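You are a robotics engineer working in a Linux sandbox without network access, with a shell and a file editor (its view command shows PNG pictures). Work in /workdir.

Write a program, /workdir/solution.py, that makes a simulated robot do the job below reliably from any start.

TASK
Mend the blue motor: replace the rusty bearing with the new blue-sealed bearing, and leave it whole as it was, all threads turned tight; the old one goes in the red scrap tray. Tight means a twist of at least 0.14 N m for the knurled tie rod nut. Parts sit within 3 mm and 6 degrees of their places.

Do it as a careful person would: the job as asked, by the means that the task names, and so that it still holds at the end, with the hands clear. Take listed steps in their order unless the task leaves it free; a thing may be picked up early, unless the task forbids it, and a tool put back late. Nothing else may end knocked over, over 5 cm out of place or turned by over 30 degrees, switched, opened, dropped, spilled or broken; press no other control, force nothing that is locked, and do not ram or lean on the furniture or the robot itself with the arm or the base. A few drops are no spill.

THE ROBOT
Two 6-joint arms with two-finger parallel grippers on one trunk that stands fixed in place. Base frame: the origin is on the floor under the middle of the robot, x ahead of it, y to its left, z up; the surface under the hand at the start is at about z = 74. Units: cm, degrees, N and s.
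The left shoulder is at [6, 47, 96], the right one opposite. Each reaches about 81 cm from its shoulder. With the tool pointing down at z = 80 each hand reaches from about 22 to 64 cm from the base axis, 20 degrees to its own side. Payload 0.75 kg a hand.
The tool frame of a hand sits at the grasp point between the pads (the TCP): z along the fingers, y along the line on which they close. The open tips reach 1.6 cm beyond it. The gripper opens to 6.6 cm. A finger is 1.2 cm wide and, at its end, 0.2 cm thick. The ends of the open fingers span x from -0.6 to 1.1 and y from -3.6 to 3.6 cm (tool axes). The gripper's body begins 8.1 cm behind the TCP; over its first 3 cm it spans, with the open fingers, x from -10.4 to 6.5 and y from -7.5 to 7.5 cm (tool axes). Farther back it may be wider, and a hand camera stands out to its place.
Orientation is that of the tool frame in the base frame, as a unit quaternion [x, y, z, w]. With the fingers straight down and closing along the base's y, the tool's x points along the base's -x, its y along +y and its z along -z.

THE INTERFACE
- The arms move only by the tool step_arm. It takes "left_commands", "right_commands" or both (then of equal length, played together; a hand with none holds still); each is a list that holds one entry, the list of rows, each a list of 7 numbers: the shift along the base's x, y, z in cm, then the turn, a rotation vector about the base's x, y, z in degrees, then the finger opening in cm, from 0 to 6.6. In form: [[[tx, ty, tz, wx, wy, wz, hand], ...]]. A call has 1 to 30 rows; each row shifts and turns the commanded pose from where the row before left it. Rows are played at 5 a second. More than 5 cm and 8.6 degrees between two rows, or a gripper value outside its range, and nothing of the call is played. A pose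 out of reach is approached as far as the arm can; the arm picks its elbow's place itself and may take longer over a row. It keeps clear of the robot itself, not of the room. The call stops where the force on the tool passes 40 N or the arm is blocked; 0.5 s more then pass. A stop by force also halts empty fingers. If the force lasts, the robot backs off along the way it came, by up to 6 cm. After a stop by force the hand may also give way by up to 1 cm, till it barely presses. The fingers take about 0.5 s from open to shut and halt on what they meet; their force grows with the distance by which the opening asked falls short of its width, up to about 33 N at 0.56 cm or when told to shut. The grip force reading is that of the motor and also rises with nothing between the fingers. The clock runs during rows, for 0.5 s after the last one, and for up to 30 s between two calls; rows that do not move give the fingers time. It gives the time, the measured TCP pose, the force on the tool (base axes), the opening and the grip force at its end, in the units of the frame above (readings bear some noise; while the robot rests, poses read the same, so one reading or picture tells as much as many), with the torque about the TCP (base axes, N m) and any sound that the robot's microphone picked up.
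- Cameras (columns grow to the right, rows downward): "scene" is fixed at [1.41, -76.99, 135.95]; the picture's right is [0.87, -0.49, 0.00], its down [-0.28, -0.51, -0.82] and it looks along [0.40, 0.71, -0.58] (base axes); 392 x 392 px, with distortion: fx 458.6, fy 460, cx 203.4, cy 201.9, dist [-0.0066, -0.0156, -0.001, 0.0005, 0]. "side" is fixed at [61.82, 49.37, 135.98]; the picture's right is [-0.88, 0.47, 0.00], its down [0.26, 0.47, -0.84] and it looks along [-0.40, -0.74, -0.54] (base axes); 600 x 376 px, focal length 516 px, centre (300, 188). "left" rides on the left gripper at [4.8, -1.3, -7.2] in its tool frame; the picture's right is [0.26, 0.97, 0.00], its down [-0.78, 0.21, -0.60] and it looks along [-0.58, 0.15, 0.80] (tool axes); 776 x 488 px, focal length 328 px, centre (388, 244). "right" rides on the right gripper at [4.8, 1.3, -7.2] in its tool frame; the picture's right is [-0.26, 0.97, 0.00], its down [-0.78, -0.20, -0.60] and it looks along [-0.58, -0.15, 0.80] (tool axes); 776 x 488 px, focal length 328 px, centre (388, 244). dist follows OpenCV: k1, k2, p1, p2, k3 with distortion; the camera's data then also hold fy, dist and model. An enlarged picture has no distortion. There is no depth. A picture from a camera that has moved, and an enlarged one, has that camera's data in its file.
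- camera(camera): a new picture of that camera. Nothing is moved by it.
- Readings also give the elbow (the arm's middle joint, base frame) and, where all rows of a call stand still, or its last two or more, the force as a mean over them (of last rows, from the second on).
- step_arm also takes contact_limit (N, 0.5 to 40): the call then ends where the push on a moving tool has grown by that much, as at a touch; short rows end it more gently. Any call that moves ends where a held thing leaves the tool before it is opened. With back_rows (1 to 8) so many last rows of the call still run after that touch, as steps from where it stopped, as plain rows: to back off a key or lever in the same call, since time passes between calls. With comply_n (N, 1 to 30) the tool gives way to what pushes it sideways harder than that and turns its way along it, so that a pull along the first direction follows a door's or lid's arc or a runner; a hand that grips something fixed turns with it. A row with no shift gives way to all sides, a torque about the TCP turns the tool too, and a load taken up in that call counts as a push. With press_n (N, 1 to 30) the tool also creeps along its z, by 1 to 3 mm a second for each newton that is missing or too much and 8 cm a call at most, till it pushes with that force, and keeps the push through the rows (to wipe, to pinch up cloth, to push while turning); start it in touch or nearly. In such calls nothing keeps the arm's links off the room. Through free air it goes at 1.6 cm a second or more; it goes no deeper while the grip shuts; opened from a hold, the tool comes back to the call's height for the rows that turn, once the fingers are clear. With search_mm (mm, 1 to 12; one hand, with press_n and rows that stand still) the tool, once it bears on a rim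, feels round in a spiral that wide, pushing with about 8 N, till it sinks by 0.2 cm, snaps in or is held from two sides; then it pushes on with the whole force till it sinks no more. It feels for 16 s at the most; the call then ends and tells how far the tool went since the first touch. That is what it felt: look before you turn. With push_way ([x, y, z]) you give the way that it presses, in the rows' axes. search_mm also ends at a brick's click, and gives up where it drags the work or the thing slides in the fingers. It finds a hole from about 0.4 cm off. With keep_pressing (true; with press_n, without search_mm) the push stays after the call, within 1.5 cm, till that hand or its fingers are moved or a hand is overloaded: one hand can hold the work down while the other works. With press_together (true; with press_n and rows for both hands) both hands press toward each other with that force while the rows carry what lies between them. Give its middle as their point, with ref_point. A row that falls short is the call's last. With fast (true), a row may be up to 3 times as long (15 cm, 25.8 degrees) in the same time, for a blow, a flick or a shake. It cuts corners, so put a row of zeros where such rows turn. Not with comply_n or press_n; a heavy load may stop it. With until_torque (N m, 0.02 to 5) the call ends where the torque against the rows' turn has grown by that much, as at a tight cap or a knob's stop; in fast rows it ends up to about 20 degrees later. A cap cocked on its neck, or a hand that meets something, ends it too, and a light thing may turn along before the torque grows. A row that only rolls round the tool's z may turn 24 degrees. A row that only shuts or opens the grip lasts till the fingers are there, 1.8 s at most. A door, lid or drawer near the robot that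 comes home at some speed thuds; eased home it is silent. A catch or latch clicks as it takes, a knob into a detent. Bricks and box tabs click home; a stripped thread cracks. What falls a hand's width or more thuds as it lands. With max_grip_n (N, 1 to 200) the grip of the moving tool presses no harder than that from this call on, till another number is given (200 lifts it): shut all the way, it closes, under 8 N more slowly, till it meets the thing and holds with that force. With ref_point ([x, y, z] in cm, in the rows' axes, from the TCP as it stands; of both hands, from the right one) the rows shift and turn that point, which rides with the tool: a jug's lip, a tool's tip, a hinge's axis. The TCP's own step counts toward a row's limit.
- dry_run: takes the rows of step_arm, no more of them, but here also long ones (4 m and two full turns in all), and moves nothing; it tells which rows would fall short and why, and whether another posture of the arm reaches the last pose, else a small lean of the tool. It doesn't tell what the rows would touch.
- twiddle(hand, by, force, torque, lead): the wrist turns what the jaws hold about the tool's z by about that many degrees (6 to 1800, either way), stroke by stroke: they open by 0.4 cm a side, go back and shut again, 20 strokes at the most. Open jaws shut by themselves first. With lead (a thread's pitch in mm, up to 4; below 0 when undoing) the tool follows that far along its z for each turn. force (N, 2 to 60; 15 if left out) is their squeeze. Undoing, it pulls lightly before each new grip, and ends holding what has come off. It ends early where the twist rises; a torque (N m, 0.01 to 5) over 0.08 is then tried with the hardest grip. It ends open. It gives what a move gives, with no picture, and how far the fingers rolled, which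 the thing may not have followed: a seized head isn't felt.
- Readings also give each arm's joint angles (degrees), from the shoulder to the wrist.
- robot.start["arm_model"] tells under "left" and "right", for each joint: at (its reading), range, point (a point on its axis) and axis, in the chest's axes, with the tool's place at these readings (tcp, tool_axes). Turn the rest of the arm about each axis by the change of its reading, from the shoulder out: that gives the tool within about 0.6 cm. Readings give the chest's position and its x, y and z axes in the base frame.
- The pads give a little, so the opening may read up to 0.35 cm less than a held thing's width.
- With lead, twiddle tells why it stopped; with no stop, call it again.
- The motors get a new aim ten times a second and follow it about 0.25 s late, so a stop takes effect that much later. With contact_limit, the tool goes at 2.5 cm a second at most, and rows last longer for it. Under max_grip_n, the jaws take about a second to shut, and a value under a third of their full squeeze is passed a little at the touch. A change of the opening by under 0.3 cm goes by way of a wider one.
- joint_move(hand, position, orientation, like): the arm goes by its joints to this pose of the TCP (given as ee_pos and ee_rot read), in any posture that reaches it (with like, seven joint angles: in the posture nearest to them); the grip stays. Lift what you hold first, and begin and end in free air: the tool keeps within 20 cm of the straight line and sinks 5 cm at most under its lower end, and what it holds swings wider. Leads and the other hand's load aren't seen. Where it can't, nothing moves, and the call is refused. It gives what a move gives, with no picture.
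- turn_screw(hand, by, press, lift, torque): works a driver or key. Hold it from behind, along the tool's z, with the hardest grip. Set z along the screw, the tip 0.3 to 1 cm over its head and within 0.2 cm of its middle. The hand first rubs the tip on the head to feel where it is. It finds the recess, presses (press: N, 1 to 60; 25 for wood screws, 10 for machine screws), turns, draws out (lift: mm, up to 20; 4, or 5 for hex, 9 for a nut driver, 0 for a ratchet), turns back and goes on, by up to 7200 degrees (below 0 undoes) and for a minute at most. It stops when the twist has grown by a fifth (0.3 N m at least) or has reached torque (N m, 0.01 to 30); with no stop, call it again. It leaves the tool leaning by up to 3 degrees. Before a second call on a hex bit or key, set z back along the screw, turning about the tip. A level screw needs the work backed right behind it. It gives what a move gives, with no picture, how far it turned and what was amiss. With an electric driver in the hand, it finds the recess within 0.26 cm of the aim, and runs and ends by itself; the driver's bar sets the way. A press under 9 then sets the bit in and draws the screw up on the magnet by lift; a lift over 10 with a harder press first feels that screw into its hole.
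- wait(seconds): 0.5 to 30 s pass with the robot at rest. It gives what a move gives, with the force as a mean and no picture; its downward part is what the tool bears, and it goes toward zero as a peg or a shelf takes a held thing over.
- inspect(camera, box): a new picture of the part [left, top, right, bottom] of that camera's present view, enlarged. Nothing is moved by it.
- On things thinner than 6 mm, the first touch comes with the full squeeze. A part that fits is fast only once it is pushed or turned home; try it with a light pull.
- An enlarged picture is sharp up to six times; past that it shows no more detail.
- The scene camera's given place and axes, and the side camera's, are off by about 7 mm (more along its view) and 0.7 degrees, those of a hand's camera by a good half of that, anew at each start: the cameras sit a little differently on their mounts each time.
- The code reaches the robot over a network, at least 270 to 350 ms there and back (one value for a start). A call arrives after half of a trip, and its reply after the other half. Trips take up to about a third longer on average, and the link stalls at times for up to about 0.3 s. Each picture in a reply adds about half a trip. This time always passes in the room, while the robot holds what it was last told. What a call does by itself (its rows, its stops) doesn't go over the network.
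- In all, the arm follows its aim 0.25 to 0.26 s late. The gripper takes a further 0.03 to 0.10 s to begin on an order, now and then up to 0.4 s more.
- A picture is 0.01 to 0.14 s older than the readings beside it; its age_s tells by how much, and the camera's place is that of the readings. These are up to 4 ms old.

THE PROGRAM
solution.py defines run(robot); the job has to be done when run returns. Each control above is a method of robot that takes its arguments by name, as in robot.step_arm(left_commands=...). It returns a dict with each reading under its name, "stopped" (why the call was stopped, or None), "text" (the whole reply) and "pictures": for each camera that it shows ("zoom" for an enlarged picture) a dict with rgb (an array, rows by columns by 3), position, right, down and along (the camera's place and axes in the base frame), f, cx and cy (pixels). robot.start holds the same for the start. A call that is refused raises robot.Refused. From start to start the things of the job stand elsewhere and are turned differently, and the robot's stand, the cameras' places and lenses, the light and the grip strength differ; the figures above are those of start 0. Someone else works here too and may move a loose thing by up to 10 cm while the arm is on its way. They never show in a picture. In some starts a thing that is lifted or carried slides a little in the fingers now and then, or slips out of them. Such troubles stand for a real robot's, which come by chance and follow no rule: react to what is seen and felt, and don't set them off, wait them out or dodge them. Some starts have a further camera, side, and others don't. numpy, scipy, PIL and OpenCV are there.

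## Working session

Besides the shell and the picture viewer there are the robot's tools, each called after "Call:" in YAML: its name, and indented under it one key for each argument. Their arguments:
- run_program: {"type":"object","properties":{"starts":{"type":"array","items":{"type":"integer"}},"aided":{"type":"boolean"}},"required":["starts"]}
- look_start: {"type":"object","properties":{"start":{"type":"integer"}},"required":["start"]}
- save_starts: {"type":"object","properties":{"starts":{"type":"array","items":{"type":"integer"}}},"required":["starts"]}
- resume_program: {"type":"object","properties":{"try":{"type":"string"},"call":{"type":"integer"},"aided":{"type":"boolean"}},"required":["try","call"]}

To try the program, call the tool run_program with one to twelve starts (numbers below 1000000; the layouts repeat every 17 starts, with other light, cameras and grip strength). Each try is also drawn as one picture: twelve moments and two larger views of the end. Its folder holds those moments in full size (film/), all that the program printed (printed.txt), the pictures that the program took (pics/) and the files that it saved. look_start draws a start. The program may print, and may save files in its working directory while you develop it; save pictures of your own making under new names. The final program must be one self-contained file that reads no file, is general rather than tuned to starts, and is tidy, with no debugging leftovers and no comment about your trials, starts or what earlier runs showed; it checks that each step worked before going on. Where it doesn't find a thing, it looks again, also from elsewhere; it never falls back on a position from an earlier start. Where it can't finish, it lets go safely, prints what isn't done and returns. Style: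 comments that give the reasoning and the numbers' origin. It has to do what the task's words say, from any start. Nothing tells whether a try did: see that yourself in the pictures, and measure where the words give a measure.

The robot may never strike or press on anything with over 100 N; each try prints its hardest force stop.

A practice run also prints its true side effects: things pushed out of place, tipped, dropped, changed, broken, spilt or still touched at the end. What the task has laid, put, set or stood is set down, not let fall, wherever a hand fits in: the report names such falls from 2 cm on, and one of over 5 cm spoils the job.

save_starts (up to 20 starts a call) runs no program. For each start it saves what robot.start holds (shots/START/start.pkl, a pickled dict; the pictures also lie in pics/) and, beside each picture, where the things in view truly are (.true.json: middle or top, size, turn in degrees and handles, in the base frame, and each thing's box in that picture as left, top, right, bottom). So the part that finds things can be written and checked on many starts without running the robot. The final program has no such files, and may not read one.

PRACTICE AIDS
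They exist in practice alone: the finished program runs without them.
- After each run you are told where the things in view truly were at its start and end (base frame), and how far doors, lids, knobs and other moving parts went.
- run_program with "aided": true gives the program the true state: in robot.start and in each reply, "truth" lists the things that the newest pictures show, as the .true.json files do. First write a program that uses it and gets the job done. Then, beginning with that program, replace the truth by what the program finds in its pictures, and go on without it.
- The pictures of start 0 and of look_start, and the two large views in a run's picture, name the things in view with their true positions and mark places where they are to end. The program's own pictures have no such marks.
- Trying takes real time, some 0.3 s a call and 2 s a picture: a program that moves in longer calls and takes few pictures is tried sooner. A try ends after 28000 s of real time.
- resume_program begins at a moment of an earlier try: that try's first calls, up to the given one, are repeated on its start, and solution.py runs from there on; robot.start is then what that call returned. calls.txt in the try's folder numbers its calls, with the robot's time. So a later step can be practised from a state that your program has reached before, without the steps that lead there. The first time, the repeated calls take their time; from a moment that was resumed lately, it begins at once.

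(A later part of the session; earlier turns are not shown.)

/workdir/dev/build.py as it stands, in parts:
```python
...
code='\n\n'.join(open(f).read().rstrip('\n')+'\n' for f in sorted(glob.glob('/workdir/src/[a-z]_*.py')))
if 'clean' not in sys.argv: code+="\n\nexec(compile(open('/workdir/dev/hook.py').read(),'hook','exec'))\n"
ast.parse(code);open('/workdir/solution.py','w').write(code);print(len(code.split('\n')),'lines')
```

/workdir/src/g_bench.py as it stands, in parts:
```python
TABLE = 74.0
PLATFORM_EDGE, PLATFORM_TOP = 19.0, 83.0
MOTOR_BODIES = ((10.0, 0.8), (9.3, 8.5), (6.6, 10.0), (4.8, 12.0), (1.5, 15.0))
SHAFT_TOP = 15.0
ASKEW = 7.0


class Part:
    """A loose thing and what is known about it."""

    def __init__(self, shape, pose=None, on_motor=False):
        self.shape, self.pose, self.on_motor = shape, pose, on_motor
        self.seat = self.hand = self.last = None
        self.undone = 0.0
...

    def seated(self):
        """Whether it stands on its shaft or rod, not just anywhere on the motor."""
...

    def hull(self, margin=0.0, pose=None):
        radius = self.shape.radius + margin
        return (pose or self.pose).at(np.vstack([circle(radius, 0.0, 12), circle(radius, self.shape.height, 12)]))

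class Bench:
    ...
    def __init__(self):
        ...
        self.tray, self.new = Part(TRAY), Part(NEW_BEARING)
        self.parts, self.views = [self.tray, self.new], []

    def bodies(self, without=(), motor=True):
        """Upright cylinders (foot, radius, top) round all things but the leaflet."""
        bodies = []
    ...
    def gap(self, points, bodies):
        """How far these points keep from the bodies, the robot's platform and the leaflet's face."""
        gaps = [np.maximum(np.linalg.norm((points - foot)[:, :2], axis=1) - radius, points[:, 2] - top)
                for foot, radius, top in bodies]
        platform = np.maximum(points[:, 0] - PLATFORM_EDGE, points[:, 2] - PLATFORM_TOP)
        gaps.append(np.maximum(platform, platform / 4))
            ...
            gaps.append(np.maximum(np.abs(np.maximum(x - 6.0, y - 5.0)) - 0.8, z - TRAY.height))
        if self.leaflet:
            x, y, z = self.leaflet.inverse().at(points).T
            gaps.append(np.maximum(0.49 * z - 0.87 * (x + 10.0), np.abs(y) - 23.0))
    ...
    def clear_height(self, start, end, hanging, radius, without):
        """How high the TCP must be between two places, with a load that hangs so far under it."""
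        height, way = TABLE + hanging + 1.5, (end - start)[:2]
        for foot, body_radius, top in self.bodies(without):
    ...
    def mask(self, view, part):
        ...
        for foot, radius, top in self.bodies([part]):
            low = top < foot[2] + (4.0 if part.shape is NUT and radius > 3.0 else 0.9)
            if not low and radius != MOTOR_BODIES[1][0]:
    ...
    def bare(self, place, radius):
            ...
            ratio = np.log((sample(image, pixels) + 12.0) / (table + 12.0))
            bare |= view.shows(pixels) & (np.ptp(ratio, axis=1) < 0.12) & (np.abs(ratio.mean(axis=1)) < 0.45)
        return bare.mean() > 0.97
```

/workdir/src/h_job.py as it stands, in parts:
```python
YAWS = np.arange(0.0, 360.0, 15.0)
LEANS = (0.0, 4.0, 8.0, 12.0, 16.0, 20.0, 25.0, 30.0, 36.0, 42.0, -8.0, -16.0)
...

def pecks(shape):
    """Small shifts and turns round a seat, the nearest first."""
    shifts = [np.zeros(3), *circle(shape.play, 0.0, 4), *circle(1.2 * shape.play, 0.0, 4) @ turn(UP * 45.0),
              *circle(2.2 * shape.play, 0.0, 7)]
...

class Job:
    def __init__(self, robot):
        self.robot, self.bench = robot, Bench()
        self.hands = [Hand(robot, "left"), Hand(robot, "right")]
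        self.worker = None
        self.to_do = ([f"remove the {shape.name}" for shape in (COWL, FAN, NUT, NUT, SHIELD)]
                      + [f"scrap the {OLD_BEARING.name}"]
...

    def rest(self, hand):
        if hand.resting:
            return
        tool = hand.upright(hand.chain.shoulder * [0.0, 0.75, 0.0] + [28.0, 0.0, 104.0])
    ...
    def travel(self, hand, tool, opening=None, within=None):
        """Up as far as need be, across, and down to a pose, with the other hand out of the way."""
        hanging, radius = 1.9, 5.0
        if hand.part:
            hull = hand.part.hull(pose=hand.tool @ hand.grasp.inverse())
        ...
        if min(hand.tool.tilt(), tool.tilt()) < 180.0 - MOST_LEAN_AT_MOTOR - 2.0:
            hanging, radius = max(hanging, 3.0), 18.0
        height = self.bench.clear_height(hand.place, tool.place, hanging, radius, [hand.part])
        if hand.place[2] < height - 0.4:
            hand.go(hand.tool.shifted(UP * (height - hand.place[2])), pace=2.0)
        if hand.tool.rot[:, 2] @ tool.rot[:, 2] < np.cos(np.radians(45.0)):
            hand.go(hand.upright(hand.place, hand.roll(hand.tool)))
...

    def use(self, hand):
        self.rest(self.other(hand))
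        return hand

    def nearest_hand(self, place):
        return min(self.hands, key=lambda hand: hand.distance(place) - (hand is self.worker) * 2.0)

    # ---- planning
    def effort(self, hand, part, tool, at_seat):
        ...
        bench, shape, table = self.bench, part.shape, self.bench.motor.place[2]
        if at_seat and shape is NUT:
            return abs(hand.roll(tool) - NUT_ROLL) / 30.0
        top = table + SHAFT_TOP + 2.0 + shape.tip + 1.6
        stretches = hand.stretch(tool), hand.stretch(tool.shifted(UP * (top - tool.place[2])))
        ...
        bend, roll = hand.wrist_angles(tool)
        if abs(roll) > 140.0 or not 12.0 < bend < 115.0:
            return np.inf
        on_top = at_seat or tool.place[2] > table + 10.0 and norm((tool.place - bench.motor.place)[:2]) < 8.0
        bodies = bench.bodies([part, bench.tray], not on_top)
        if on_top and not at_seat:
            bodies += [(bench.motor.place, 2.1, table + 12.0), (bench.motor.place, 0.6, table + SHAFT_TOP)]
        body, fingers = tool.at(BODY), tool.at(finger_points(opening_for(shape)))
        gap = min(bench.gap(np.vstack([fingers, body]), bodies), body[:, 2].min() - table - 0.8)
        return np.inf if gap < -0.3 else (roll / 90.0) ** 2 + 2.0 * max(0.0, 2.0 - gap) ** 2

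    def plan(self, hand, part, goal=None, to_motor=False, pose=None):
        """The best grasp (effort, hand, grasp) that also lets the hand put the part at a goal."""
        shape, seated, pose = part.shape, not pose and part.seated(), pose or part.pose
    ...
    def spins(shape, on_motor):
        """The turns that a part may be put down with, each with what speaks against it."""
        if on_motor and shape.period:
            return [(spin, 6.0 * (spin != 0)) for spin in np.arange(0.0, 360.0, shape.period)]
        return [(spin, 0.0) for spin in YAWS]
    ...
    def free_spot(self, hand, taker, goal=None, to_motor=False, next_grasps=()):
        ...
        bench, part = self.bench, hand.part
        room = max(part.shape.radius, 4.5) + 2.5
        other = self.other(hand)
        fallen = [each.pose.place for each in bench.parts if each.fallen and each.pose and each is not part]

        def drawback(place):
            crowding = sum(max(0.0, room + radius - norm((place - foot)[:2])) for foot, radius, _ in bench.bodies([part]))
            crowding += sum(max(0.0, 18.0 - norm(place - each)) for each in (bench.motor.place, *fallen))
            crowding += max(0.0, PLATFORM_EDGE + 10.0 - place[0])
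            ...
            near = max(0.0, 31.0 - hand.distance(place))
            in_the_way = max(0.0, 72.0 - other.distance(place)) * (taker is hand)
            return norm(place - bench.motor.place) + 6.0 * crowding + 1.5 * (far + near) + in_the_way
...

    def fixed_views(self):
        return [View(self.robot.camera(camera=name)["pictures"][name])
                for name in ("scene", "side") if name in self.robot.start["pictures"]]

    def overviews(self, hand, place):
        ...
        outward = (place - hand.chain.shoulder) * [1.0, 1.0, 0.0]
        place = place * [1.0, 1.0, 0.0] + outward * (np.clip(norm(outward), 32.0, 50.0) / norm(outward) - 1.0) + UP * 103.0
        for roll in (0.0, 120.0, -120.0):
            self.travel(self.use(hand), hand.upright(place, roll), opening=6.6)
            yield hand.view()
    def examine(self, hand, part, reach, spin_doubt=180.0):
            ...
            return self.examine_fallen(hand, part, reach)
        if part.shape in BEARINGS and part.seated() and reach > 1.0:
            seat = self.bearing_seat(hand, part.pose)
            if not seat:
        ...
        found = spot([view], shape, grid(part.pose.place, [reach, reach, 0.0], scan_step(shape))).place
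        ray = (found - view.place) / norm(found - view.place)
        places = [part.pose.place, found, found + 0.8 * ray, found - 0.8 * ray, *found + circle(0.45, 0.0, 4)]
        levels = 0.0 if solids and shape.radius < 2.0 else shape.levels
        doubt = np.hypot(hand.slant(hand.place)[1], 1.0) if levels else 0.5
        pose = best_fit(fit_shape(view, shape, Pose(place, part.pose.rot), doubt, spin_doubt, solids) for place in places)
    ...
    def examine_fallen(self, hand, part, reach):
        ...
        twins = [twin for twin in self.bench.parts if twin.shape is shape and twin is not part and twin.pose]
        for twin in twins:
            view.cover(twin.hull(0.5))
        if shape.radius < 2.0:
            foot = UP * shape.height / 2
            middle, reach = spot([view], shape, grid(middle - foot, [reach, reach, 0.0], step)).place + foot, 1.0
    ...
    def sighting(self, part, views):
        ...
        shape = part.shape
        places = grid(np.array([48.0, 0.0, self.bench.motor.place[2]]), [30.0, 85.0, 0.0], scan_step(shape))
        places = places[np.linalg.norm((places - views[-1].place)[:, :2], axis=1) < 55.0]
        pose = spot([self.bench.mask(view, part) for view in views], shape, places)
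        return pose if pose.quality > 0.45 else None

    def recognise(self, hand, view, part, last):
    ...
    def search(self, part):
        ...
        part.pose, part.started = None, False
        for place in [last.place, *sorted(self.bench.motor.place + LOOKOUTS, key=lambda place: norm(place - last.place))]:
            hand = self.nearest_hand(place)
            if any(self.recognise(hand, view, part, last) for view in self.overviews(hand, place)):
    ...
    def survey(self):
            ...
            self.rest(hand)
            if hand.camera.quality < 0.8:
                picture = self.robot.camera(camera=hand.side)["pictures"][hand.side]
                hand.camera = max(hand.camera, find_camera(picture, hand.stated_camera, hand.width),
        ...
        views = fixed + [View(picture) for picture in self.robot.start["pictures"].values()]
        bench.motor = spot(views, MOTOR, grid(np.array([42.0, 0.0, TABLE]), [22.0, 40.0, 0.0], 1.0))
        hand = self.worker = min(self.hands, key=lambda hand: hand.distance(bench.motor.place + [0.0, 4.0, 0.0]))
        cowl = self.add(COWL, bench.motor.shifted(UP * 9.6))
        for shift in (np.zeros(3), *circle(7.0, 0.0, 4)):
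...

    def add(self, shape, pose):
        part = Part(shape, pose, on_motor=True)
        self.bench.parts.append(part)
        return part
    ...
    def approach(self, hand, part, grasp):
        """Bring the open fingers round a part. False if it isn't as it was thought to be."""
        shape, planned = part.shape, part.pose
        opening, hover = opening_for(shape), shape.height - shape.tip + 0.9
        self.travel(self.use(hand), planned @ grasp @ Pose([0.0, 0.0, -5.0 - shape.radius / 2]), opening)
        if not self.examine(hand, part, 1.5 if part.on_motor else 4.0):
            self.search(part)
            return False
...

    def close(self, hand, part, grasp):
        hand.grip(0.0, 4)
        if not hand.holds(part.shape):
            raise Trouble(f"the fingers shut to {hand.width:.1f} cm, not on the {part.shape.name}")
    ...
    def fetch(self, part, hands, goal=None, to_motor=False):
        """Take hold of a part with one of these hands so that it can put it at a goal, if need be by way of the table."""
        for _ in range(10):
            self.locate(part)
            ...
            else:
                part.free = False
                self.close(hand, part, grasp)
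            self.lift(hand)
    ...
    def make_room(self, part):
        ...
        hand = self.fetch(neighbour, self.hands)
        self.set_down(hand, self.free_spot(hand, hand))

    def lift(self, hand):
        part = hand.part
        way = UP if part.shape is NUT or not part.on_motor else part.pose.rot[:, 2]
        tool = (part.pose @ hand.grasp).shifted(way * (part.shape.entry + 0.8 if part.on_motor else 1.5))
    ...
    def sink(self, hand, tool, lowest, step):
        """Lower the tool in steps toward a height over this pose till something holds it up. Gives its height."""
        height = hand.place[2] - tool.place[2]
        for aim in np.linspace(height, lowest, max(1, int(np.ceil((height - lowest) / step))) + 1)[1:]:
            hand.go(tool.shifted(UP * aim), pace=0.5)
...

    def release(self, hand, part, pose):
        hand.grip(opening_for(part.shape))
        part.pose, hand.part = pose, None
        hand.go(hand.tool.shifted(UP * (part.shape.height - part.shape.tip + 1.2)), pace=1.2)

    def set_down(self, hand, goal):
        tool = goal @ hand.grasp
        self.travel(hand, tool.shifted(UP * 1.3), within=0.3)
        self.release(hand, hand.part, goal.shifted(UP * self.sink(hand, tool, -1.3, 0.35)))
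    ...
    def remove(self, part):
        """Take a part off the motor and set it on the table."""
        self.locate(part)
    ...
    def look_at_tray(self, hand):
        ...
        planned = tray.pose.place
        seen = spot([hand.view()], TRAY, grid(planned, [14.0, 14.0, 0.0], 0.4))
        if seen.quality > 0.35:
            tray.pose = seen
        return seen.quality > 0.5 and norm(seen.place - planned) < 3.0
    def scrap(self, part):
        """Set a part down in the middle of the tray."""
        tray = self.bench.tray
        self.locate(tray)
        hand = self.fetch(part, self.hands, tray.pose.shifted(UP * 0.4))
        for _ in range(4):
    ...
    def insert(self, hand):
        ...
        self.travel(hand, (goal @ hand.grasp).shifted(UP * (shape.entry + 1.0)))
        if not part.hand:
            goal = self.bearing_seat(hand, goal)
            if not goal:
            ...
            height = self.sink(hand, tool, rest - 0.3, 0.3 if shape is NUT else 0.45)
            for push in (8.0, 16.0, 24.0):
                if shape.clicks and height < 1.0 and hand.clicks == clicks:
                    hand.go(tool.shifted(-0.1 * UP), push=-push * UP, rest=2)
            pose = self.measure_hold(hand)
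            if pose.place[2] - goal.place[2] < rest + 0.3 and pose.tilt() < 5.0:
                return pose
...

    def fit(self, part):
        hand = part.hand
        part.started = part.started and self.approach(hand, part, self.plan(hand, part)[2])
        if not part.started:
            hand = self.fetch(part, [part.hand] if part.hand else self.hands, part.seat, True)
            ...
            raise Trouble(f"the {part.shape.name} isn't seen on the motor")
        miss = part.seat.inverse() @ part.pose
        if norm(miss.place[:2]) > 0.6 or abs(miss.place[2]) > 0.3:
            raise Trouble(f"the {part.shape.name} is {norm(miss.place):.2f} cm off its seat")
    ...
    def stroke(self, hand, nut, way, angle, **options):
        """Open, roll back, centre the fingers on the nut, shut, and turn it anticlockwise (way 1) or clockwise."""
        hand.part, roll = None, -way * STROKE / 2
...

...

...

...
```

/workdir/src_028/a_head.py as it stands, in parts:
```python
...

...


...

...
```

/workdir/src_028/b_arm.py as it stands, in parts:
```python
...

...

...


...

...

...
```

```bash
cd /workdir && cp solution.py /tmp/before.py && cat > /tmp/c1.py <<'EOF'
import sys
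sys.path.insert(0,'/workdir/dev')
from ed import Ed
def head(title): return '# '+'='*20+' '+title+'\n\n'
with Ed('src/a_head.py') as e:
    e.s='''"""Mend the blue motor: replace its rusty bearing with the new one.

The cowl, the fan, the two knurled nuts and the end shield come off and are set on the table. The rusty bearing is
set down in the scrap tray; the new one and the other parts go on in reverse order, and the nuts are tightened.

The arms' readings are off by millimetres and degrees, which is more than the parts' play. So each part is measured
with the camera of the hand that takes it, by fitting a model of its edges to an enlarged picture, and that same
hand brings it back to where it found it: the errors at taking and at putting back then cancel.

Every step is checked by the fingers' opening, by a picture or by the twist. A step that fails is begun anew, with
a search for the part if it has fallen or been moved.

Units are cm, degrees, N and N m, in the base frame. The parts' sizes are measured from enlarged pictures of them;
the robot's figures come from its description unless a comment names another source.
"""
'''+e.s
    e.rep('''def wrap(angle, period=360.0):
''','''def wrap(angle, period=360.0):
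    """The angle nearest to zero that differs from this one by whole periods."""
''')
    e.rep('''def heading(vector):
''','''def heading(vector):
    """The angle of a vector's first two components, anticlockwise from x."""
''')
with Ed('src/b_arm.py') as e:
    e.between('JOINTS = [0, 1','class Arm:','')
    e.s=head('The arms')+'''JOINTS = [0, 1, 3, 4, 5, 6]   # the third of the seven readings is no joint of this arm
STRAIGHTEST_ELBOW = 6.0       # its range ends at 2; nearer to that, a small shift of the tool needs a wide swing

# How the soft joints trail their aims, one value a joint from the shoulder out, fitted to the difference between
# commanded and read poses. A joint's lever is how far the tool rises, in m, for each radian of it.
SAG = np.array([0.0, 2.4, 1.3, 0.0, 4.0, 0.0])                        # degrees for each m of lever
FRICTION = np.array([0.14, 0.10, 0.38, 0.12, 0.10, 0.15])             # degrees, against the way of the move
FRICTION_BY_LEVER = np.array([0.0, 1.45, 0.0, 0.0, 0.0, 0.0])         # the shoulder's friction grows with its load
GIVE = np.degrees(1.0 / np.array([65.0, 400.0, 300.0, 15.0, 55.0, 15.0]))   # from the stiffness in N m a radian
WORTH_MOVING = np.array([0.05, 0.06, 0.08, 0.15, 0.12, 0.25])         # a smaller step moves the tool by under 1 mm
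LEARNING = np.array([0.3, 0.6, 0.6, 0.3, 0.3, 0.2])                   # share of a miss added to the next lead


'''+e.s
    e.rep('''    def inverse(self, place, rot, q):
''','''    def inverse(self, place, rot, q):
        """The joint angles near q that give this pose; steps of at most 12 degrees keep to q's posture."""
''')
    e.rep('''        self.lag = {-1: np.zeros(6), 1: np.zeros(6)}
        self.aim, self.opening, self.clicks = None, 6.6, 0
''','''        self.lag = {-1: np.zeros(6), 1: np.zeros(6)}   # what the joints trail beyond the model, going either way
        self.aim = None      # the robot's commanded pose, which its rows start from; None where it isn't known
        self.opening = 6.6   # as commanded; the reading is width
        self.clicks = 0      # how often a catch was heard to take
''')
    e.rep('''    def read(self, reply):
        value = lambda name: np.array(reply[f"{self.side}_{name}"], float)
''','''    def read(self, reply):
        def value(name):
            return np.array(reply[f"{self.side}_{name}"], float)
''')
    e.rep('''            parts = int(max(1,''','''            # A row may be 5 cm and 8.6 degrees long, or 24 degrees of pure roll; a call has up to 30 rows.
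            parts = int(max(1,''')
    e.rep('''        """How far the joints' aims must lie beyond q for them to get there, moving that way."""''',
          '''        """How far the joints' aims must lie beyond q to get there, moving that way, and to push with that force."""''')
    e.rep('''    def aim_for(self, q, way=np.zeros(6), push=None):
''','''    def aim_for(self, q, way=np.zeros(6), push=None):
        """The pose to command for the joints to come to rest at q."""
''')
    e.rep('''        """One straight move, of at most pace cm a row, that ends gently."""''',
          '''        """One straight move, of at most pace cm a row. It ends in short rows, so that no joint overshoots."""''')
    e.rep('''        if done and learn and''','''        # The model leaves some tenths of a degree. A miss of over 1 cm is no matter of friction and teaches nothing.
        if done and learn and''')
    e.rep('''            miss = norm((self.place - place) * [1.0, 1.0, 0.6])
''','''            miss = norm((self.place - place) * [1.0, 1.0, 0.6])   # the height matters least for a grasp
''')
    e.rep('''            if miss > 1.0:
''','''            if miss > 1.0:   # the robot has cut the move short, to keep clear of itself, or the arm leans on something
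''')
    e.rep('''        """Open or shut the fingers where the hand stands, then roll."""''',
          '''        """Open or shut the fingers where the hand stands, over so many rows (they take 0.5 s), then roll."""''')
with Ed('src/c_view.py') as e:
    e.s=head('Frames and pictures')+e.s
    e.rep('''    """A frame: for a part, the middle of its foot with z along its axis."""''',
          '''    """A frame: for a part, the middle of its foot with z along its axis. The quality is that of its measurement."""''')
    e.rep('''        self.open = np.ones(self.rgb.shape[:2], np.float32)
''','''        self.open = np.ones(self.rgb.shape[:2], np.float32)   # 0 where the picture is left out
''')
    e.rep('''        local = (points - self.place) @ self.axes.T
''','''        """Pixels of these points; those behind the camera come to lie far outside the picture."""
        local = (points - self.place) @ self.axes.T
''')
    e.rep('''np.log(self.blurred(0.8) + 12.0)
''','''np.log(self.blurred(0.8) + 12.0)   # 12 keeps the grain of dark pixels small
''')
    e.rep('''    flat = pixels.reshape(-1, 2) - 0.5
    grid = np.zeros((-(-len(flat) // 512) * 512, 2), np.float32)
    grid[:len(flat)] = np.clip(flat, -9.0, 2000.0)
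''','''    # OpenCV counts from a pixel's middle, and its maps must be under 32767 a side: hence rows of 512.
    flat = pixels.reshape(-1, 2) - 0.5
    padded = np.zeros((-(-len(flat) // 512) * 512, 2), np.float32)
    padded[:len(flat)] = np.clip(flat, -9.0, 2000.0)
''')
    e.rep('image, grid.reshape(-1, 512, 2)','image, padded.reshape(-1, 512, 2)')
    e.rep('values.reshape(len(grid), -1)','values.reshape(len(padded), -1)')
    e.rep('''            score += np.clip(step''','''            # Clipped, so that a whole outline beats a few very strong edges; the small term only breaks ties.
            score += np.clip(step''')
    e.rep('''    """Offset and strength of the best edge along each normal."""''',
          '''    """Offset and strength of the best edge along each normal: a peak of the slope, the nearer the better."""''')
    e.rep('''    fine = np.clip(''','''    # The top of the parabola through three samples, which lie half a pixel apart.
    fine = np.clip(''')
with Ed('src/d_fit.py') as e:
    e.between('ANY = np.zeros(3)','def circle(',head('Fitting models of edges')+'''# A model is an array with one row for each point of its edges: the point, the edge's direction there, the outward
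# direction (3 numbers each), the change of colour going outward (3) and the side from which it is seen (1).
ANY = np.zeros(3)                       # a change of any kind
BRIGHT = np.ones(3) / 3 ** 0.5
BLUE = np.array([-0.6, 0.0, 0.8])
YELLOW = np.array([0.55, 0.25, -0.8])
NEAR, FAR, BOTH = 1, -1, 0              # the half of a ring that faces the camera, the other half, or all of it
CLEAR_EDGE = 5.0                        # grey levels a pixel; several times what the grain leaves after blurring


''')
    e.rep('''def circle(radius, height, count):
''','''def circle(radius, height, count):
    """Points round the z axis."""
''')
    e.rep('''    """Pull a model's edges onto the picture's. The quality is the share of them that met one."""
''','''    """Pull a model's edges onto the picture's. The quality is the share of them that met one.

    The guess counts as a measurement too, good to 1 cm and to the doubts in degrees. Edges are sought within
    first_reach cm, then ever nearer; grain is how far, in cm, a true edge may lie off the model's.
    """
''')
    e.rep('''        strengths *= max(1.0, min(noise, 3.0))
''','''        strengths *= max(1.0, min(noise, 3.0))   # the blur has flattened the slopes by as much
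''')
    e.rep('''        for width in np.geomspace(''','''        # Least squares in which points far off the fit lose their weight, since they belong to other edges.
        # Neighbours share their errors, so all the points together count as 30 measurements.
        for width in np.geomspace(''')
    e.rep('''        pose = Pose(pose.place + step[:3]''','''        # A model of which under three tenths are in view is marked down: a few points fit anywhere.
        pose = Pose(pose.place + step[:3]''')
    e.rep('''    """The outline of both fingers as the hand's camera sees it, in the tool frame."""
''','''    """The outline of both fingers as the hand's camera sees it, in the tool frame.

    The tips' corners and the slopes of the edges that run up from them are measured in the hand cameras' pictures.
    """
''')
    e.rep('''    """Corners of a convex body round one finger, in the tool frame."""''',
          '''    """Corners of a convex body that covers one finger in the picture, in the tool frame."""''')
    e.rep('''    """Where the hand's camera truly sits in the tool frame, from the fingers in its picture."""
    view, edges = View(picture, stated), finger_edges(width)
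''','''    """Where the hand's camera truly sits in the tool frame, from the fingers in its picture.

    Its stated place is off by about 4 mm, twice the play of most parts; 1.2 cm and more each way are searched.
    """
    view, edges = View(picture, stated), finger_edges(width)
    # The fingers are nearly black. Clipped like this, only the step from them to anything lighter is left.
''')
with Ed('src/e_shapes.py') as e:
    e.s=head('The things of the job')+e.s
    e.rep('''class Shape:
    name: str
''','''class Shape:
    """What a kind of thing looks like and how it is held. Heights count from its foot."""

    name: str
''')
    e.rep('''    clicks: bool = False
''','''    clicks: bool = False         # it snaps onto its seat
''')
    e.rep('''        rot = leaning(yaw, lean)
        bite = rot @ [self.bite, 0.0, 1.1]
''','''        # The pads bite 1.1 cm beyond the TCP; the tips end at 1.6 cm, between x = -0.11 and 0.84.
        rot = leaning(yaw, lean)
        bite = rot @ [self.bite, 0.0, 1.1]
''')
    e.rep('''SEEN, SURE = 0.5, 0.63
''','''# Quality of a fit. Half of the edges are enough for a part where it is expected; clutter can give that much
# too, so a part that was lost has to do better.
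SEEN, SURE = 0.5, 0.63
''')
    e.rep('''def round_outline(*rings, count=16):
''','''def round_outline(*rings, count=16):
    """Pairs of points on rings, each ring given as (radius on the thing, radius off it, height)."""
''')
    e.rep('''COWL = Shape(''','''# Blue, with a grille of rings and twelve bars. Too wide for the gripper, so it is held by the knob in its middle.
COWL = Shape(''')
    e.rep('''FAN = Shape(''','''# Cream, with eight blades. It is held by its hub, above the blades.
FAN = Shape(''')
    e.rep('''NUT = Shape(''','''# Brass: a knurled head on a narrower hub. Its axis is kept near the tool's, about which the wrist rolls.
NUT = Shape(''')
    e.rep('''SHIELD = Shape(''','''# Light metal, with six ribs and a hole for each tie rod. It is held by the boss over the bearing.
SHIELD = Shape(''')
    e.rep('''OLD_BEARING = Shape(''','''# The bearings are told apart by their seals: rust red against blue. They are held by the outer ring.
OLD_BEARING = Shape(''')
    e.rep('''STATOR = Shape(''','''# The ring of copper windings in the open motor; its frame is that of the bearing on the shaft.
STATOR = Shape(''')
    e.rep('''TRAY = Shape(''','''# These three are only found by their outlines: the red tray of 12 by 10 cm, the whole motor, and the face of the
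# leaflet that stands aslant behind it, which the hands must keep off.
TRAY = Shape(''')
    e.rep('''1.8, 8), tuple(range(-36, 37, 4)))''','''1.8, 8),
    tuple(range(-36, 37, 4)))''')
    e.rep('''def scan_step(shape):
''','''def scan_step(shape):
    """A third of the width of a shape's outline: with places this close, one of them has the edge within it."""
''')
    e.rep('''    for _ in range(int(np.ceil(reach / 50.0))):
''','''    # No round for a part without marks; two where the turn is sought widely, as the first also betters the place.
    for _ in range(int(np.ceil(reach / 50.0))):
''')
    e.rep('''NUT_BODY = ((0.63, 0.0, 1.0), (1.07, 1.0, 2.0))
NUT_TILTS, ANY_TILTS = (0.0, 66.0, 90.0, 180.0), (0.0, 15.0, 32.0, 50.0)
''','''NUT_BODY = ((0.63, 0.0, 1.0), (1.07, 1.0, 2.0))   # hub and head, as (radius, foot, top)
NUT_TILTS = (0.0, 66.0, 90.0, 180.0)              # a nut rests on its hub, on both rims, on its knurl or on its head
ANY_TILTS = (0.0, 15.0, 32.0, 50.0)               # a part that leans on something; a fit bridges these gaps
''')
    e.rep('''def nut_hull():
''','''def nut_hull():
    """Points on the rims of a nut's hub and head."""
''')
    e.rep('''        for side in (-1, 1):
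            out = turn''','''        for side in (-1, 1):   # the two lines along which the view grazes the cylinder
            out = turn''')
    e.rep('''            if shape is NUT:
                pose = Pose(middles''','''            if shape is NUT:   # it is as high as wide, so its outline is the edges with nothing of it behind them
                pose = Pose(middles''')
    e.rep('''        return pose.quality - 0.2 *''','''        # A wrong tilt can fit well at a wrong depth, so a middle off the expected heights counts against it.
        return pose.quality - 0.2 *''')
with Ed('src/f_hand.py') as e:
    e.between('WRIST, ARM_LENGTH','BODY =',head('The hands')+'''WRIST, ARM_LENGTH = 19.97, 60.59   # TCP to wrist, and shoulder to wrist with the arm stretched, from the arm model
# Shoulder to wrist: 1 cm over the folded arm's length; with room left for corrections; just short of stretched.
LEAST_REACH, EASY_REACH, FULL_REACH = 27.5, 58.8, 60.2
PAD = np.array([0.33, 0.0, 1.1])   # the middle of the pads in the tool frame, measured with the fingers' outline
# Points on the gripper's body, on its camera and on the wrist behind them.
''')
    e.rep('''    """Points on the outside of the fingers, in the tool frame."""''','''    """Points on the outside of the fingers, in the tool frame; they widen as in finger_edges."""''')
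    e.rep('''        self.levellings = [(self.place, np.zeros(3), 4.0)]
''','''        # (place, slant, doubt). Till a part has been measured, the tool may lean 2 to 6 degrees from its reading.
        self.levellings = [(self.place, np.zeros(3), 4.0)]
''')
    e.rep('''        self.part = self.grasp = None
''','''        self.part = self.grasp = None   # what it holds, and the tool's pose in that part's frame
''')
    e.rep('''        places, slants, doubts = map''','''        # The slant comes from the joints, so it turns with the arm, and it changes by about a degree in 15 cm.
        places, slants, doubts = map''')
    e.rep('''    def holds(self, shape):
''','''    def holds(self, shape):
        """Whether the fingers are shut on this; the parts' widths differ from an empty grip's by 2 cm or more."""
''')
    e.rep('''    def azimuth(self, place):
''','''    def azimuth(self, place):
        """The direction in which the arm points to reach a place."""
''')
    e.rep('''    def roll(self, tool):
''','''    def roll(self, tool):
        """The tool's turn about the vertical, counted from the arm's direction."""
''')
    e.rep('''    def stretch(self, tool):
''','''    def stretch(self, tool):
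        """The distance from shoulder to wrist with the tool in this pose."""
''')
    e.rep('''        for _ in range(160):
''','''        for _ in range(160):   # up to 40 degrees
''')
    e.rep('''np.ptp(pixels, axis=0) / size))
''','''np.ptp(pixels, axis=0) / size))   # a picture is sharp up to six times enlarged
''')
with Ed('src/g_bench.py') as e:
    e.between('TABLE = 74.0','class Part',head('What is where')+'''TABLE = 74.0
# The robot's own platform reaches to this x and z, as far as its dry runs keep the hands off it.
PLATFORM_EDGE, PLATFORM_TOP = 19.0, 83.0
# The motor without its cowl, as (radius, height): foot, housing with terminal box, housing, tie rods, shaft.
MOTOR_BODIES = ((10.0, 0.8), (9.3, 8.5), (6.6, 10.0), (4.8, 12.0), (1.5, 15.0))
SHAFT_TOP = 15.0
ASKEW = 7.0   # more than the readings' slant: a part that seems to lean this much does lean


''')
    e.between('        self.seat = self.hand','    def seated','''        self.seat = None       # its pose on the motor
        self.hand = None       # the hand that measured that pose, and so must put it back
        self.last = None       # where it was before it got lost
        self.fallen = False    # it may lie any way round
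        self.undone = 0.0      # of a nut: degrees from tight
        self.free = False      # of a nut: it should be off its thread
        self.started = False   # of a nut: it is being screwed on

''')
    e.rep('''    def hull(self, margin=0.0, pose=None):
''','''    def hull(self, margin=0.0, pose=None):
        """Corners of a prism round it."""
''')
    e.rep('''        self.parts, self.views = [self.tray, self.new], []
''','''        self.parts = [self.tray, self.new]
        self.views = []   # overviews of the table before any part is set on it
''')
    e.rep('''        """Upright cylinders (foot, radius, top) round all things but the leaflet."""''',
          '''        """Upright cylinders (foot, radius, top) round all but the leaflet; without the motor, its nuts still count."""''')
    e.rep('''the robot's platform and the leaflet's face."""''','''the robot's platform, the tray's walls and the leaflet."""''')
    e.rep('''        platform = np.maximum(''','''        # The robot keeps itself off its platform, so an overlap there does no harm and counts for little.
        platform = np.maximum(''')
    e.rep('''        if self.leaflet:
            x, y, z = self''','''        if self.leaflet:   # its face leans back by 29 degrees from a foot 10 cm before its middle
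            x, y, z = self''')
    e.rep('''        height, way = TABLE + hanging''','''        # All with 1.5 cm to spare. What stands beside the way, within 14 cm, concerns only the gripper's body,
        # which begins over 5 cm above the TCP.
        height, way = TABLE + hanging''')
    e.rep('''            low = top < foot[2]''','''            # A nut may lie close to, or on, a flat part; the terminal box fills little of its cylinder.
            low = top < foot[2]''')
    e.rep('''            bare |= view''','''            # Bare table has the colour of most of the picture, though shade may darken it by a third.
            bare |= view''')
EOF
python3 /tmp/c1.py && python3 dev/build.py && cat > dev/same.py <<'EOF'
import ast,sys,difflib
def load(f):
    t=ast.parse(open(f).read())
    for n in ast.walk(t):
        if isinstance(n,(ast.FunctionDef,ast.ClassDef,ast.Module)) and ast.get_docstring(n) is not None:n.body=n.body[1:]
    return ast.unparse(t).split('\n')
for l in difflib.unified_diff(load('/tmp/before.py'),load('/workdir/solution.py'),lineterm='',n=0):
    if not l.startswith(('@@','---','+++')):print(l[:130])
EOF
python3 dev/same.py; awk 'length>120{print FILENAME": "FNR": "length}' src/*.py
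```

```text
1645 lines
+JOINTS = [0, 1, 3, 4, 5, 6]
+STRAIGHTEST_ELBOW = 6.0
+SAG = np.array([0.0, 2.4, 1.3, 0.0, 4.0, 0.0])
+FRICTION = np.array([0.14, 0.1, 0.38, 0.12, 0.1, 0.15])
+FRICTION_BY_LEVER = np.array([0.0, 1.45, 0.0, 0.0, 0.0, 0.0])
+GIVE = np.degrees(1.0 / np.array([65.0, 400.0, 300.0, 15.0, 55.0, 15.0]))
+WORTH_MOVING = np.array([0.05, 0.06, 0.08, 0.15, 0.12, 0.25])
+LEARNING = np.array([0.3, 0.6, 0.6, 0.3, 0.3, 0.2])
-JOINTS = [0, 1, 3, 4, 5, 6]
-STRAIGHTEST_ELBOW = 6.0
-SAG = np.array([0.0, 2.4, 1.3, 0.0, 4.0, 0.0])
-FRICTION = np.array([0.14, 0.1, 0.38, 0.12, 0.1, 0.15])
-FRICTION_BY_LEVER = np.array([0.0, 1.45, 0.0, 0.0, 0.0, 0.0])
-GIVE = np.degrees(1.0 / np.array([65.0, 400.0, 300.0, 15.0, 55.0, 15.0]))
-WORTH_MOVING = np.array([0.05, 0.06, 0.08, 0.15, 0.12, 0.25])
-LEARNING = np.array([0.3, 0.6, 0.6, 0.3, 0.3, 0.2])
-        self.aim, self.opening, self.clicks = (None, 6.6, 0)
+        self.aim = None
+        self.opening = 6.6
+        self.clicks = 0
-        value = lambda name: np.array(reply[f'{self.side}_{name}'], float)
+
+        def value(name):
+            return np.array(reply[f'{self.side}_{name}'], float)
-    grid = np.zeros((-(-len(flat) // 512) * 512, 2), np.float32)
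-    grid[:len(flat)] = np.clip(flat, -9.0, 2000.0)
+    padded = np.zeros((-(-len(flat) // 512) * 512, 2), np.float32)
+    padded[:len(flat)] = np.clip(flat, -9.0, 2000.0)
-    values = cv2.remap(image, grid.reshape(-1, 512, 2), None, cv2.INTER_LINEAR, borderMode=border, borderValue=outside or 0.0)
-    return values.reshape(len(grid), -1)[:len(flat)].reshape(pixels.shape[:-1] + image.shape[2:])
+    values = cv2.remap(image, padded.reshape(-1, 512, 2), None, cv2.INTER_LINEAR, borderMode=border, borderValue=outside or 0.0)
+    return values.reshape(len(padded), -1)[:len(flat)].reshape(pixels.shape[:-1] + image.shape[2:])
-NUT_TILTS, ANY_TILTS = ((0.0, 66.0, 90.0, 180.0), (0.0, 15.0, 32.0, 50.0))
+NUT_TILTS = (0.0, 66.0, 90.0, 180.0)
+ANY_TILTS = (0.0, 15.0, 32.0, 50.0)
-        self.seat = self.hand = self.last = None
+        self.seat = None
+        self.hand = None
+        self.last = None
+        self.fallen = False
-        self.free = self.started = self.fallen = False
+        self.free = False
+        self.started = False
-        self.parts, self.views = ([self.tray, self.new], [])
+        self.parts = [self.tray, self.new]
+        self.views = []
src/h_job.py: 136: 122
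src/h_job.py: 167: 123
src/h_job.py: 191: 122
src/h_job.py: 251: 122
src/h_job.py: 328: 122
```

```bash
cd /workdir && cp solution.py /tmp/before.py && cat > /tmp/c2.py <<'EOF'
import sys
sys.path.insert(0,'/workdir/dev')
from ed import Ed
def head(title): return '# '+'='*20+' '+title+'\n\n'
with Ed('src/h_job.py') as e:
    e.between('YAWS = np.arange','def pecks',head('The job')+'''# Where the parts sit, measured on the motor: the feet of cowl, fan and shield over the table, those of nuts and
# bearing over the shield's, the tie rods' distance from the shaft. They only tell where to look first.
COWL_FOOT, FAN_FOOT, SHIELD_FOOT, NUT_FOOT, BEARING_FOOT, ROD_RADIUS = 9.6, 12.9, 10.0, 0.6, 0.4, 4.5
TRAY_FLOOR = 0.4

YAWS = np.arange(0.0, 360.0, 15.0)
LEANS = (0.0, 4.0, 8.0, 12.0, 16.0, 20.0, 25.0, 30.0, 36.0, 42.0, -8.0, -16.0)   # a lean outward adds to the reach
MOST_LEAN_AT_MOTOR = 25.0    # with more, a part that meets its seat swings about the pads
LEAN_RANGE = (-38.0, 46.0)   # at the table; with more, the gripper's body or its camera comes down on it
# Places round the motor to search from. A view from 29 cm up, rolled three ways, covers about 25 cm round each.
LOOKOUTS = np.array([(0, 0, 0), (-14, 0, 0), (14, 0, 0), *((x, y, 0) for x in (-12, 12) for y in (-48, -22, 22, 48))])

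STROKE = 286.0      # twelve rows of roll, 30 degrees short of the wrist's stops at either end
THREAD = 2150.0     # degrees from tight till the nut is free: six turns
NUT_PITCH = 0.08    # that of an M5 thread
NUT_REST = 0.45     # how high over its seat a loose nut stands on the end of the thread
NUT_ROLL = 90.0     # for a look at a nut the camera stands to the side of the arm
TIGHT = 0.14        # the task's figure
WRIST_FRICTION = 0.04   # what the twist reads with a nut that runs freely


def opening_for(shape):
    """0.6 cm of room on either side: three times the error of an aimed move."""
    return shape.width + 1.2


''')
    e.rep('''    """Small shifts and turns round a seat, the nearest first."""
''','''    """Small shifts round a seat, the nearest first. The shield is also turned, as it must meet both tie rods."""
''')
    e.rep('''class Job:
    def __init__''','''class Job:
    """The steps of the repair, and the moves and looks that they are made of."""

    def __init__''')
    e.rep('''        self.worker = None
''','''        self.worker = None   # the hand nearer to the motor; the other takes what lies beyond its reach
''')
    e.rep('''    def rest(self, hand):
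''','''    def rest(self, hand):
        """Move a hand aside, to 30 cm over the table before its own shoulder."""
''')
    e.rep('''with the other hand out of the way."""
        hanging, radius = 1.9, 5.0
''','''with the other hand out of the way."""
        hanging, radius = 1.9, 5.0   # the empty fingers, under and round the TCP
''')
    e.rep('''            hanging, radius = max(hanging, 3.0), 18.0
''','''            hanging, radius = max(hanging, 3.0), 18.0   # a hand that leans far sweeps low with its body
''')
    e.rep('''        if hand.tool.rot[:, 2] @ tool.rot[:, 2] <''','''        # The shortest way to a far-off orientation may lead the wrist through its stop, so go by way of upright.
        if hand.tool.rot[:, 2] @ tool.rot[:, 2] <''')
    e.rep('''    def use(self, hand):
''','''    def use(self, hand):
        """Give this hand the room to work."""
''')
    e.rep('''    def nearest_hand(self, place):
''','''    def nearest_hand(self, place):
        """The worker is preferred by 2 cm, which saves a change of hands."""
''')
    e.rep('''        if at_seat and shape is NUT:
''','''        if at_seat and shape is NUT:   # nothing stands round a nut that the rolling fingers could meet
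''')
    e.rep('''        top = table + SHAFT_TOP + 2.0''','''        # The hand must also reach high enough over this place to carry the part over the shaft.
        top = table + SHAFT_TOP + 2.0''')
    e.rep('''        if abs(roll) > 140.0 or not 12.0 < bend < 115.0:
''','''        if abs(roll) > 140.0 or not 12.0 < bend < 115.0:   # the stops are at 175 and 126; at 0 the wrist is singular
''')
    e.rep('''        if on_top and not at_seat:
''','''        if on_top and not at_seat:   # it has fallen onto the motor: keep off the shield's boss and the shaft
''')
    e.rep('''        return np.inf if gap < -0.3''','''        # The bodies are drawn generously, so they may be grazed; 2 cm of room or more costs nothing.
        return np.inf if gap < -0.3''')
    e.rep('''        """The best grasp (effort, hand, grasp) that also lets the hand put the part at a goal."""''',
          '''        """The best (effort, hand, grasp) that also lets the hand put the part at a goal. Upright is best."""''')
    e.rep('''        if on_motor and shape.period:
''','''        if on_motor and shape.period:   # its other symmetric turns look the same, but it is best left as it was
''')
    e.rep('''        room = max(part.shape.radius, 4.5) + 2.5
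''','''        room = max(part.shape.radius, 4.5) + 2.5   # the open fingers need 4.5 cm round them
''')
    e.rep('''            crowding = sum(max(0.0, room + radius - norm((place - foot)[:2])) for foot, radius, _ in bench.bodies([part]))
''','''            # Near the motor is best, but 18 cm keep the gripper's body off it. A part may be moved by 10 cm, and
            # should then still lie clear of the platform. An upright tool works well 31 to 52 cm from its shoulder.
            crowding = sum(max(0.0, room + radius - norm((place - foot)[:2]))
                           for foot, radius, _ in bench.bodies([part]))
''')
    e.rep('''            in_the_way = max(''','''            # Leave the ground that both hands reach for parts that pass from one to the other.
            in_the_way = max(''')
    e.rep('''    def fixed_views(self):
''','''    def fixed_views(self):
        """New pictures from the fixed cameras that there are."""
''')
    e.rep('''        place = place * [1.0, 1.0, 0.0] + outward * (np.clip(norm(outward), 32.0, 50.0) / norm(outward) - 1.0) + UP * 103.0
''','''        place = place * [1.0, 1.0, 0.0] + outward * (np.clip(norm(outward), 32.0, 50.0) / norm(outward) - 1.0)
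''')
    e.rep('hand.upright(place, roll), opening=6.6)','hand.upright(place + UP * 103.0, roll), opening=6.6)')
    e.rep('''        if part.shape in BEARINGS and part.seated() and reach > 1.0:
''','''        if part.shape in BEARINGS and part.seated() and reach > 1.0:   # it hardly stands out against the windings
''')
    e.rep('''        ray = (found''','''        # The outline gives the line of sight better than the depth along it; the fit starts from several places.
        ray = (found''')
    e.rep('''        levels = 0.0 if solids and shape.radius < 2.0 else shape.levels
''','''        levels = 0.0 if solids and shape.radius < 2.0 else shape.levels   # the shaft hides too much of a bearing
''')
    e.rep('''        for twin in twins:
''','''        for twin in twins:   # one nut must not be taken for the other
''')
    e.rep('''        if shape.radius < 2.0:
            foot''','''        if shape.radius < 2.0:   # a small part is first spotted as if upright, which narrows the costly search
            foot''')
    e.rep('''        places = grid(np.array([48.0''','''        # All of the table that a hand reaches; beyond 55 cm from the camera, a nut is too few pixels wide.
        places = grid(np.array([48.0''')
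    e.rep('''        return pose if pose.quality > 0.45 else None
''','''        return pose if pose.quality > 0.45 else None   # a whole outline in one picture scores about 1
''')
    e.rep('''        for place in [last.place, *sorted(self.bench.motor.place + LOOKOUTS, key=lambda place: norm(place - last.place))]:
''','''        lookouts = sorted(self.bench.motor.place + LOOKOUTS, key=lambda place: norm(place - last.place))
        for place in [last.place, *lookouts]:
''')
    e.rep('''            if hand.camera.quality < 0.8:
''','''            if hand.camera.quality < 0.8:   # something dark lay behind the fingers in the first picture
''')
    e.rep('''        bench.motor = spot(views''','''        # The motor is sought wherever the hands reach, then measured closely by its cowl.
        bench.motor = spot(views''')
    e.rep('''        hand = self.worker = min(''','''        hand = self.worker = min(''')
    e.rep('''        other = self.other(hand)
        bench.views.append''','''        other = self.other(hand)   # it looks at the cowl too, which levels it
        bench.views.append''')
    e.rep('''    def add(self, shape, pose):
''','''    def add(self, shape, pose):
        """Note a part that has come to light on the motor."""
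''')
    e.rep('''        """Bring the open fingers round a part. False if it isn't as it was thought to be."""
''','''        """Bring the open fingers round a part. False if it isn't as it was thought to be.

        It is measured from some way off and again from just above, since it may be moved in between. A part that
        lies far from its planned pose needs a new plan.
        """
''')
    e.rep('''    def close(self, hand, part, grasp):
''','''    def close(self, hand, part, grasp):
        """Shut the fingers, and check by their opening that they hold the part."""
''')
    e.rep('''        """Take hold of a part with one of these hands so that it can put it at a goal, if need be by way of the table."""
''','''        """Lift a part with one of these hands so that it can put it at a goal, if need be by way of the table."""
''')
    e.rep('''                part.free = False
                self.close''','''                part.free = False   # should a nut not come along, it is unscrewed at the next attempt
                self.close''')
    e.rep('''    def lift(self, hand):
''','''    def lift(self, hand):
        """Slowly draw the held part off the table, or along its axis off the motor."""
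''')
    e.rep('''        height = hand.place[2] - tool.place[2]
        for aim in''','''        # The joints' friction reads as up to 4.5 N, so a touch shows mainly in that the soft arm stays behind its aim.
        height = hand.place[2] - tool.place[2]
        for aim in''')
    e.rep('''    def release(self, hand, part, pose):
''','''    def release(self, hand, part, pose):
        """Open the fingers and raise them just over the part."""
''')
    e.rep('''    def set_down(self, hand, goal):
''','''    def set_down(self, hand, goal):
        """Lower the held part till it stands, then let go. Its height is in doubt by up to 1.3 cm either way."""
''')
    e.rep('''        """Take a part off the motor and set it on the table."""''','''        """Take a part off the motor, set it on the table and see that it lies there."""''')
    e.rep('''        seen = spot([hand.view()], TRAY, grid(planned, [14.0, 14.0, 0.0], 0.4))
        if seen.quality > 0.35:
''','''        seen = spot([hand.view()], TRAY, grid(planned, [14.0, 14.0, 0.0], 0.4))   # it may have been moved by 10 cm
        if seen.quality > 0.35:   # partly in view: enough to go and look from there
''')
    e.rep('''        """Set a part down in the middle of the tray."""''','''        """Set a part down in the middle of the tray, and see that it lies within its walls."""''')
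    e.rep('tray.pose.shifted(UP * 0.4)','tray.pose.shifted(UP * TRAY_FLOOR)',3)
    e.rep('''        if not part.hand:
            goal = self''','''        if not part.hand:   # this hand hasn't measured the seat, and the other hand's figures are up to 1 cm off
            goal = self''')
    e.rep('''            for push in (8.0, 16.0, 24.0):
''','''            for push in (8.0, 16.0, 24.0):   # a catch needs a few N; the fingers slide at about 18
''')
    e.rep('''            pose = self.measure_hold(hand)
            if pose.place''','''            # The part may have slid up in the fingers, so its own height decides, not the tool's.
            pose = self.measure_hold(hand)
            if pose.place''')
    e.rep('''    def fit(self, part):
        hand = part.hand
''','''    def fit(self, part):
        """Put a part on the motor, and see that it sits there within the task's 3 mm and 6 degrees."""
        hand = part.hand
''')
    e.rep('''        miss = part.seat.inverse() @ part.pose
''','''        # A part that is down on its seat is centred by it, so the height tells; the sideways reading is rougher.
        miss = part.seat.inverse() @ part.pose
''')
    e.rep('''        hand.part, roll = None, -way * STROKE / 2
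''','''        # The rolled tool's axis wanders by some millimetres, so the fingers are centred anew for each stroke.
        # The count errs toward tight: a stroke that is cut short counts when tightening, not when undoing.
        hand.part, roll = None, -way * STROKE / 2
''')
    e.rep('''        """Long strokes while the seat is sure to be far, then short steps till the twist is there."""
''','''        """Long strokes while the seat is sure to be far, then short steps till the twist is there.

        A long stroke on a seated nut would make the fingers walk off it. The twist counts only when it comes in a
        fresh grip, after a first rise, since a nut that is gripped off centre can make the reading rise as well.
        """
''')
    e.rep('''        while nut.undone > STROKE + 100.0:
''','''        while nut.undone > STROKE + 100.0:   # lightly gripped, and at first pressed down so that the thread takes
''')
    e.rep('''            for _ in range(11):
''','''            for _ in range(11):   # the wrist's travel in one grip
''')
    e.rep('''    def locate(self, part):
''','''    def locate(self, part):
''')
    e.rep('''        """Grasps on a fallen nut, as (drawback, tool, the tool's lean at putting it down, whether it then stands)."""
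''','''        """Grasps on a fallen nut, as (drawback, tool, the tool's lean at putting it down, whether it then stands).

        The hand can't turn it all the way in one go from every lie. So it aims for upright if it can, else for its
        side, else for its head. Let go within about 25 degrees of upright, a nut stands up; half of that is used.
        """
''')
    e.rep('''                if rot[2, 2] < -0.62 and abs(rot[2, 1]) < 0.55:
''','''                if rot[2, 2] < -0.62 and abs(rot[2, 1]) < 0.55:   # from above, with both fingers near the table
''')
    e.rep('''        if abs(axis[2]) < 0.5:
''','''        if abs(axis[2]) < 0.5:   # where there is no room beside it, take it by its ends and move it into the open
''')
    e.rep('''        tool = Pose(-leaning(0.0, lean)''','''        # Its grasp is now stated for the place under it on the table, whichever way it lies in the fingers.
        tool = Pose(-leaning(0.0, lean)''')
    e.rep('''        if part and not hand.holds(part.shape):
''','''        if part and not hand.holds(part.shape):   # it has slipped out, so it is to be sought under the hand
''')
    e.rep('''            self.set_down(hand, self.free_spot(hand, hand))
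            part.on_motor, part.fallen = False, True
''','''            self.set_down(hand, self.free_spot(hand, hand))   # one that still rests on the motor is left there
            part.on_motor, part.fallen = False, True
''')
    e.rep('''    def look_at_shield(self, hand, shield):
''','''    def look_at_shield(self, hand, shield):
        """Measure the shield, whose turn tells where the nuts are. It also levels the hand, which a nut can't."""
''')
    e.rep('''    def work(self):
''','''    def work(self):
        """The whole repair."""
''')
    e.rep('UP * 9.6','UP * COWL_FOOT',4)
    e.rep('UP * 12.9','UP * FAN_FOOT');e.rep('bench.motor.shifted(UP * 10.0)','bench.motor.shifted(UP * SHIELD_FOOT)')
    e.rep('table + 10.0 and','table + SHIELD_FOOT and')
    e.rep('Pose([x, 0.0, 0.6])) for x in (-4.5, 4.5)]','Pose([x, 0.0, NUT_FOOT])) for x in (-ROD_RADIUS, ROD_RADIUS)]')
    e.rep('shield.seat.shifted(UP * 0.4)','shield.seat.shifted(UP * BEARING_FOOT)',2)
    e.rep('''            if old.pose and old.on_motor:
''','''            if old.pose and old.on_motor:   # otherwise it is out of the way, and the motor can still be made whole
''')
    e.rep('''        for hand in self.hands * 3:
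''','''        for hand in self.hands * 3:   # up to three attempts for each
''')
    e.rep('''    except Exception as trouble:
''','''    except Exception as trouble:   # whatever went wrong, the hands are still to let go safely
''')
EOF
python3 /tmp/c2.py && python3 dev/build.py && python3 dev/same.py | cut -c1-120 | grep -v "FOOT\|TRAY_FLOOR"; awk 'length>120{print FILENAME": "FNR": "length}' src/*.py; python3 -m pyflakes solution.py 2>&1 | head
```

```text
1702 lines
-NUT_ROLL, STROKE, NUT_PITCH, NUT_REST = (90.0, 286.0, 0.08, 0.45)
+LEAN_RANGE = (-38.0, 46.0)
+LOOKOUTS = np.array([(0, 0, 0), (-14, 0, 0), (14, 0, 0), *((x, y, 0) for x in (-12, 12) for y in (-48, -22, 22, 48))])
+STROKE = 286.0
-LOOKOUTS = np.array([(0, 0, 0), (-14, 0, 0), (14, 0, 0), *((x, y, 0) for x in (-12, 12) for y in (-48, -22, 22, 48))])
-LEAN_RANGE = (-38.0, 46.0)
-TIGHT, WRIST_FRICTION = (0.14, 0.04)
+NUT_PITCH = 0.08
+NUT_REST = 0.45
+NUT_ROLL = 90.0
+TIGHT = 0.14
+WRIST_FRICTION = 0.04
-        on_top = at_seat or (tool.place[2] > table + 10.0 and norm((tool.place - bench.motor.place)[:2]) < 8.0)
-        place = place * [1.0, 1.0, 0.0] + outward * (np.clip(norm(outward), 32.0, 50.0) / norm(outward) - 1.0) + UP * 1
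+        place = place * [1.0, 1.0, 0.0] + outward * (np.clip(norm(outward), 32.0, 50.0) / norm(outward) - 1.0)
-            self.travel(self.use(hand), hand.upright(place, roll), opening=6.6)
+            self.travel(self.use(hand), hand.upright(place + UP * 103.0, roll), opening=6.6)
-        for place in [last.place, *sorted(self.bench.motor.place + LOOKOUTS, key=lambda place: norm(place - last.place)
+        lookouts = sorted(self.bench.motor.place + LOOKOUTS, key=lambda place: norm(place - last.place))
+        for place in [last.place, *lookouts]:
-        cowl = self.add(COWL, bench.motor.shifted(UP * 9.6))
-            cowl.pose = bench.motor.shifted(shift + UP * 9.6)
-        bench.motor = Pose(cowl.pose.place - UP * 9.6)
-        hand = self.fetch(part, self.hands, tray.pose.shifted(UP * 0.4))
-            effort, goal = self.best_turn(hand, tray.pose.shifted(UP * 0.4), False)
-        self.set_down(hand, self.best_turn(hand, tray.pose.shifted(UP * 0.4), False)[1])
-        bench.motor = Pose(cowl.seat.place - UP * 9.6)
-        fan = self.add(FAN, bench.motor.shifted(UP * 12.9))
-        shield = self.add(SHIELD, bench.motor.shifted(UP * 10.0))
-        nuts = [self.add(NUT, shield.pose @ Pose([x, 0.0, 0.6])) for x in (-4.5, 4.5)]
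-        old = self.add(OLD_BEARING, shield.seat.shifted(UP * 0.4))
-        bench.new.seat = shield.seat.shifted(UP * 0.4)
src/h_job.py: 219: 122
python3.13: No module named pyflakes
```

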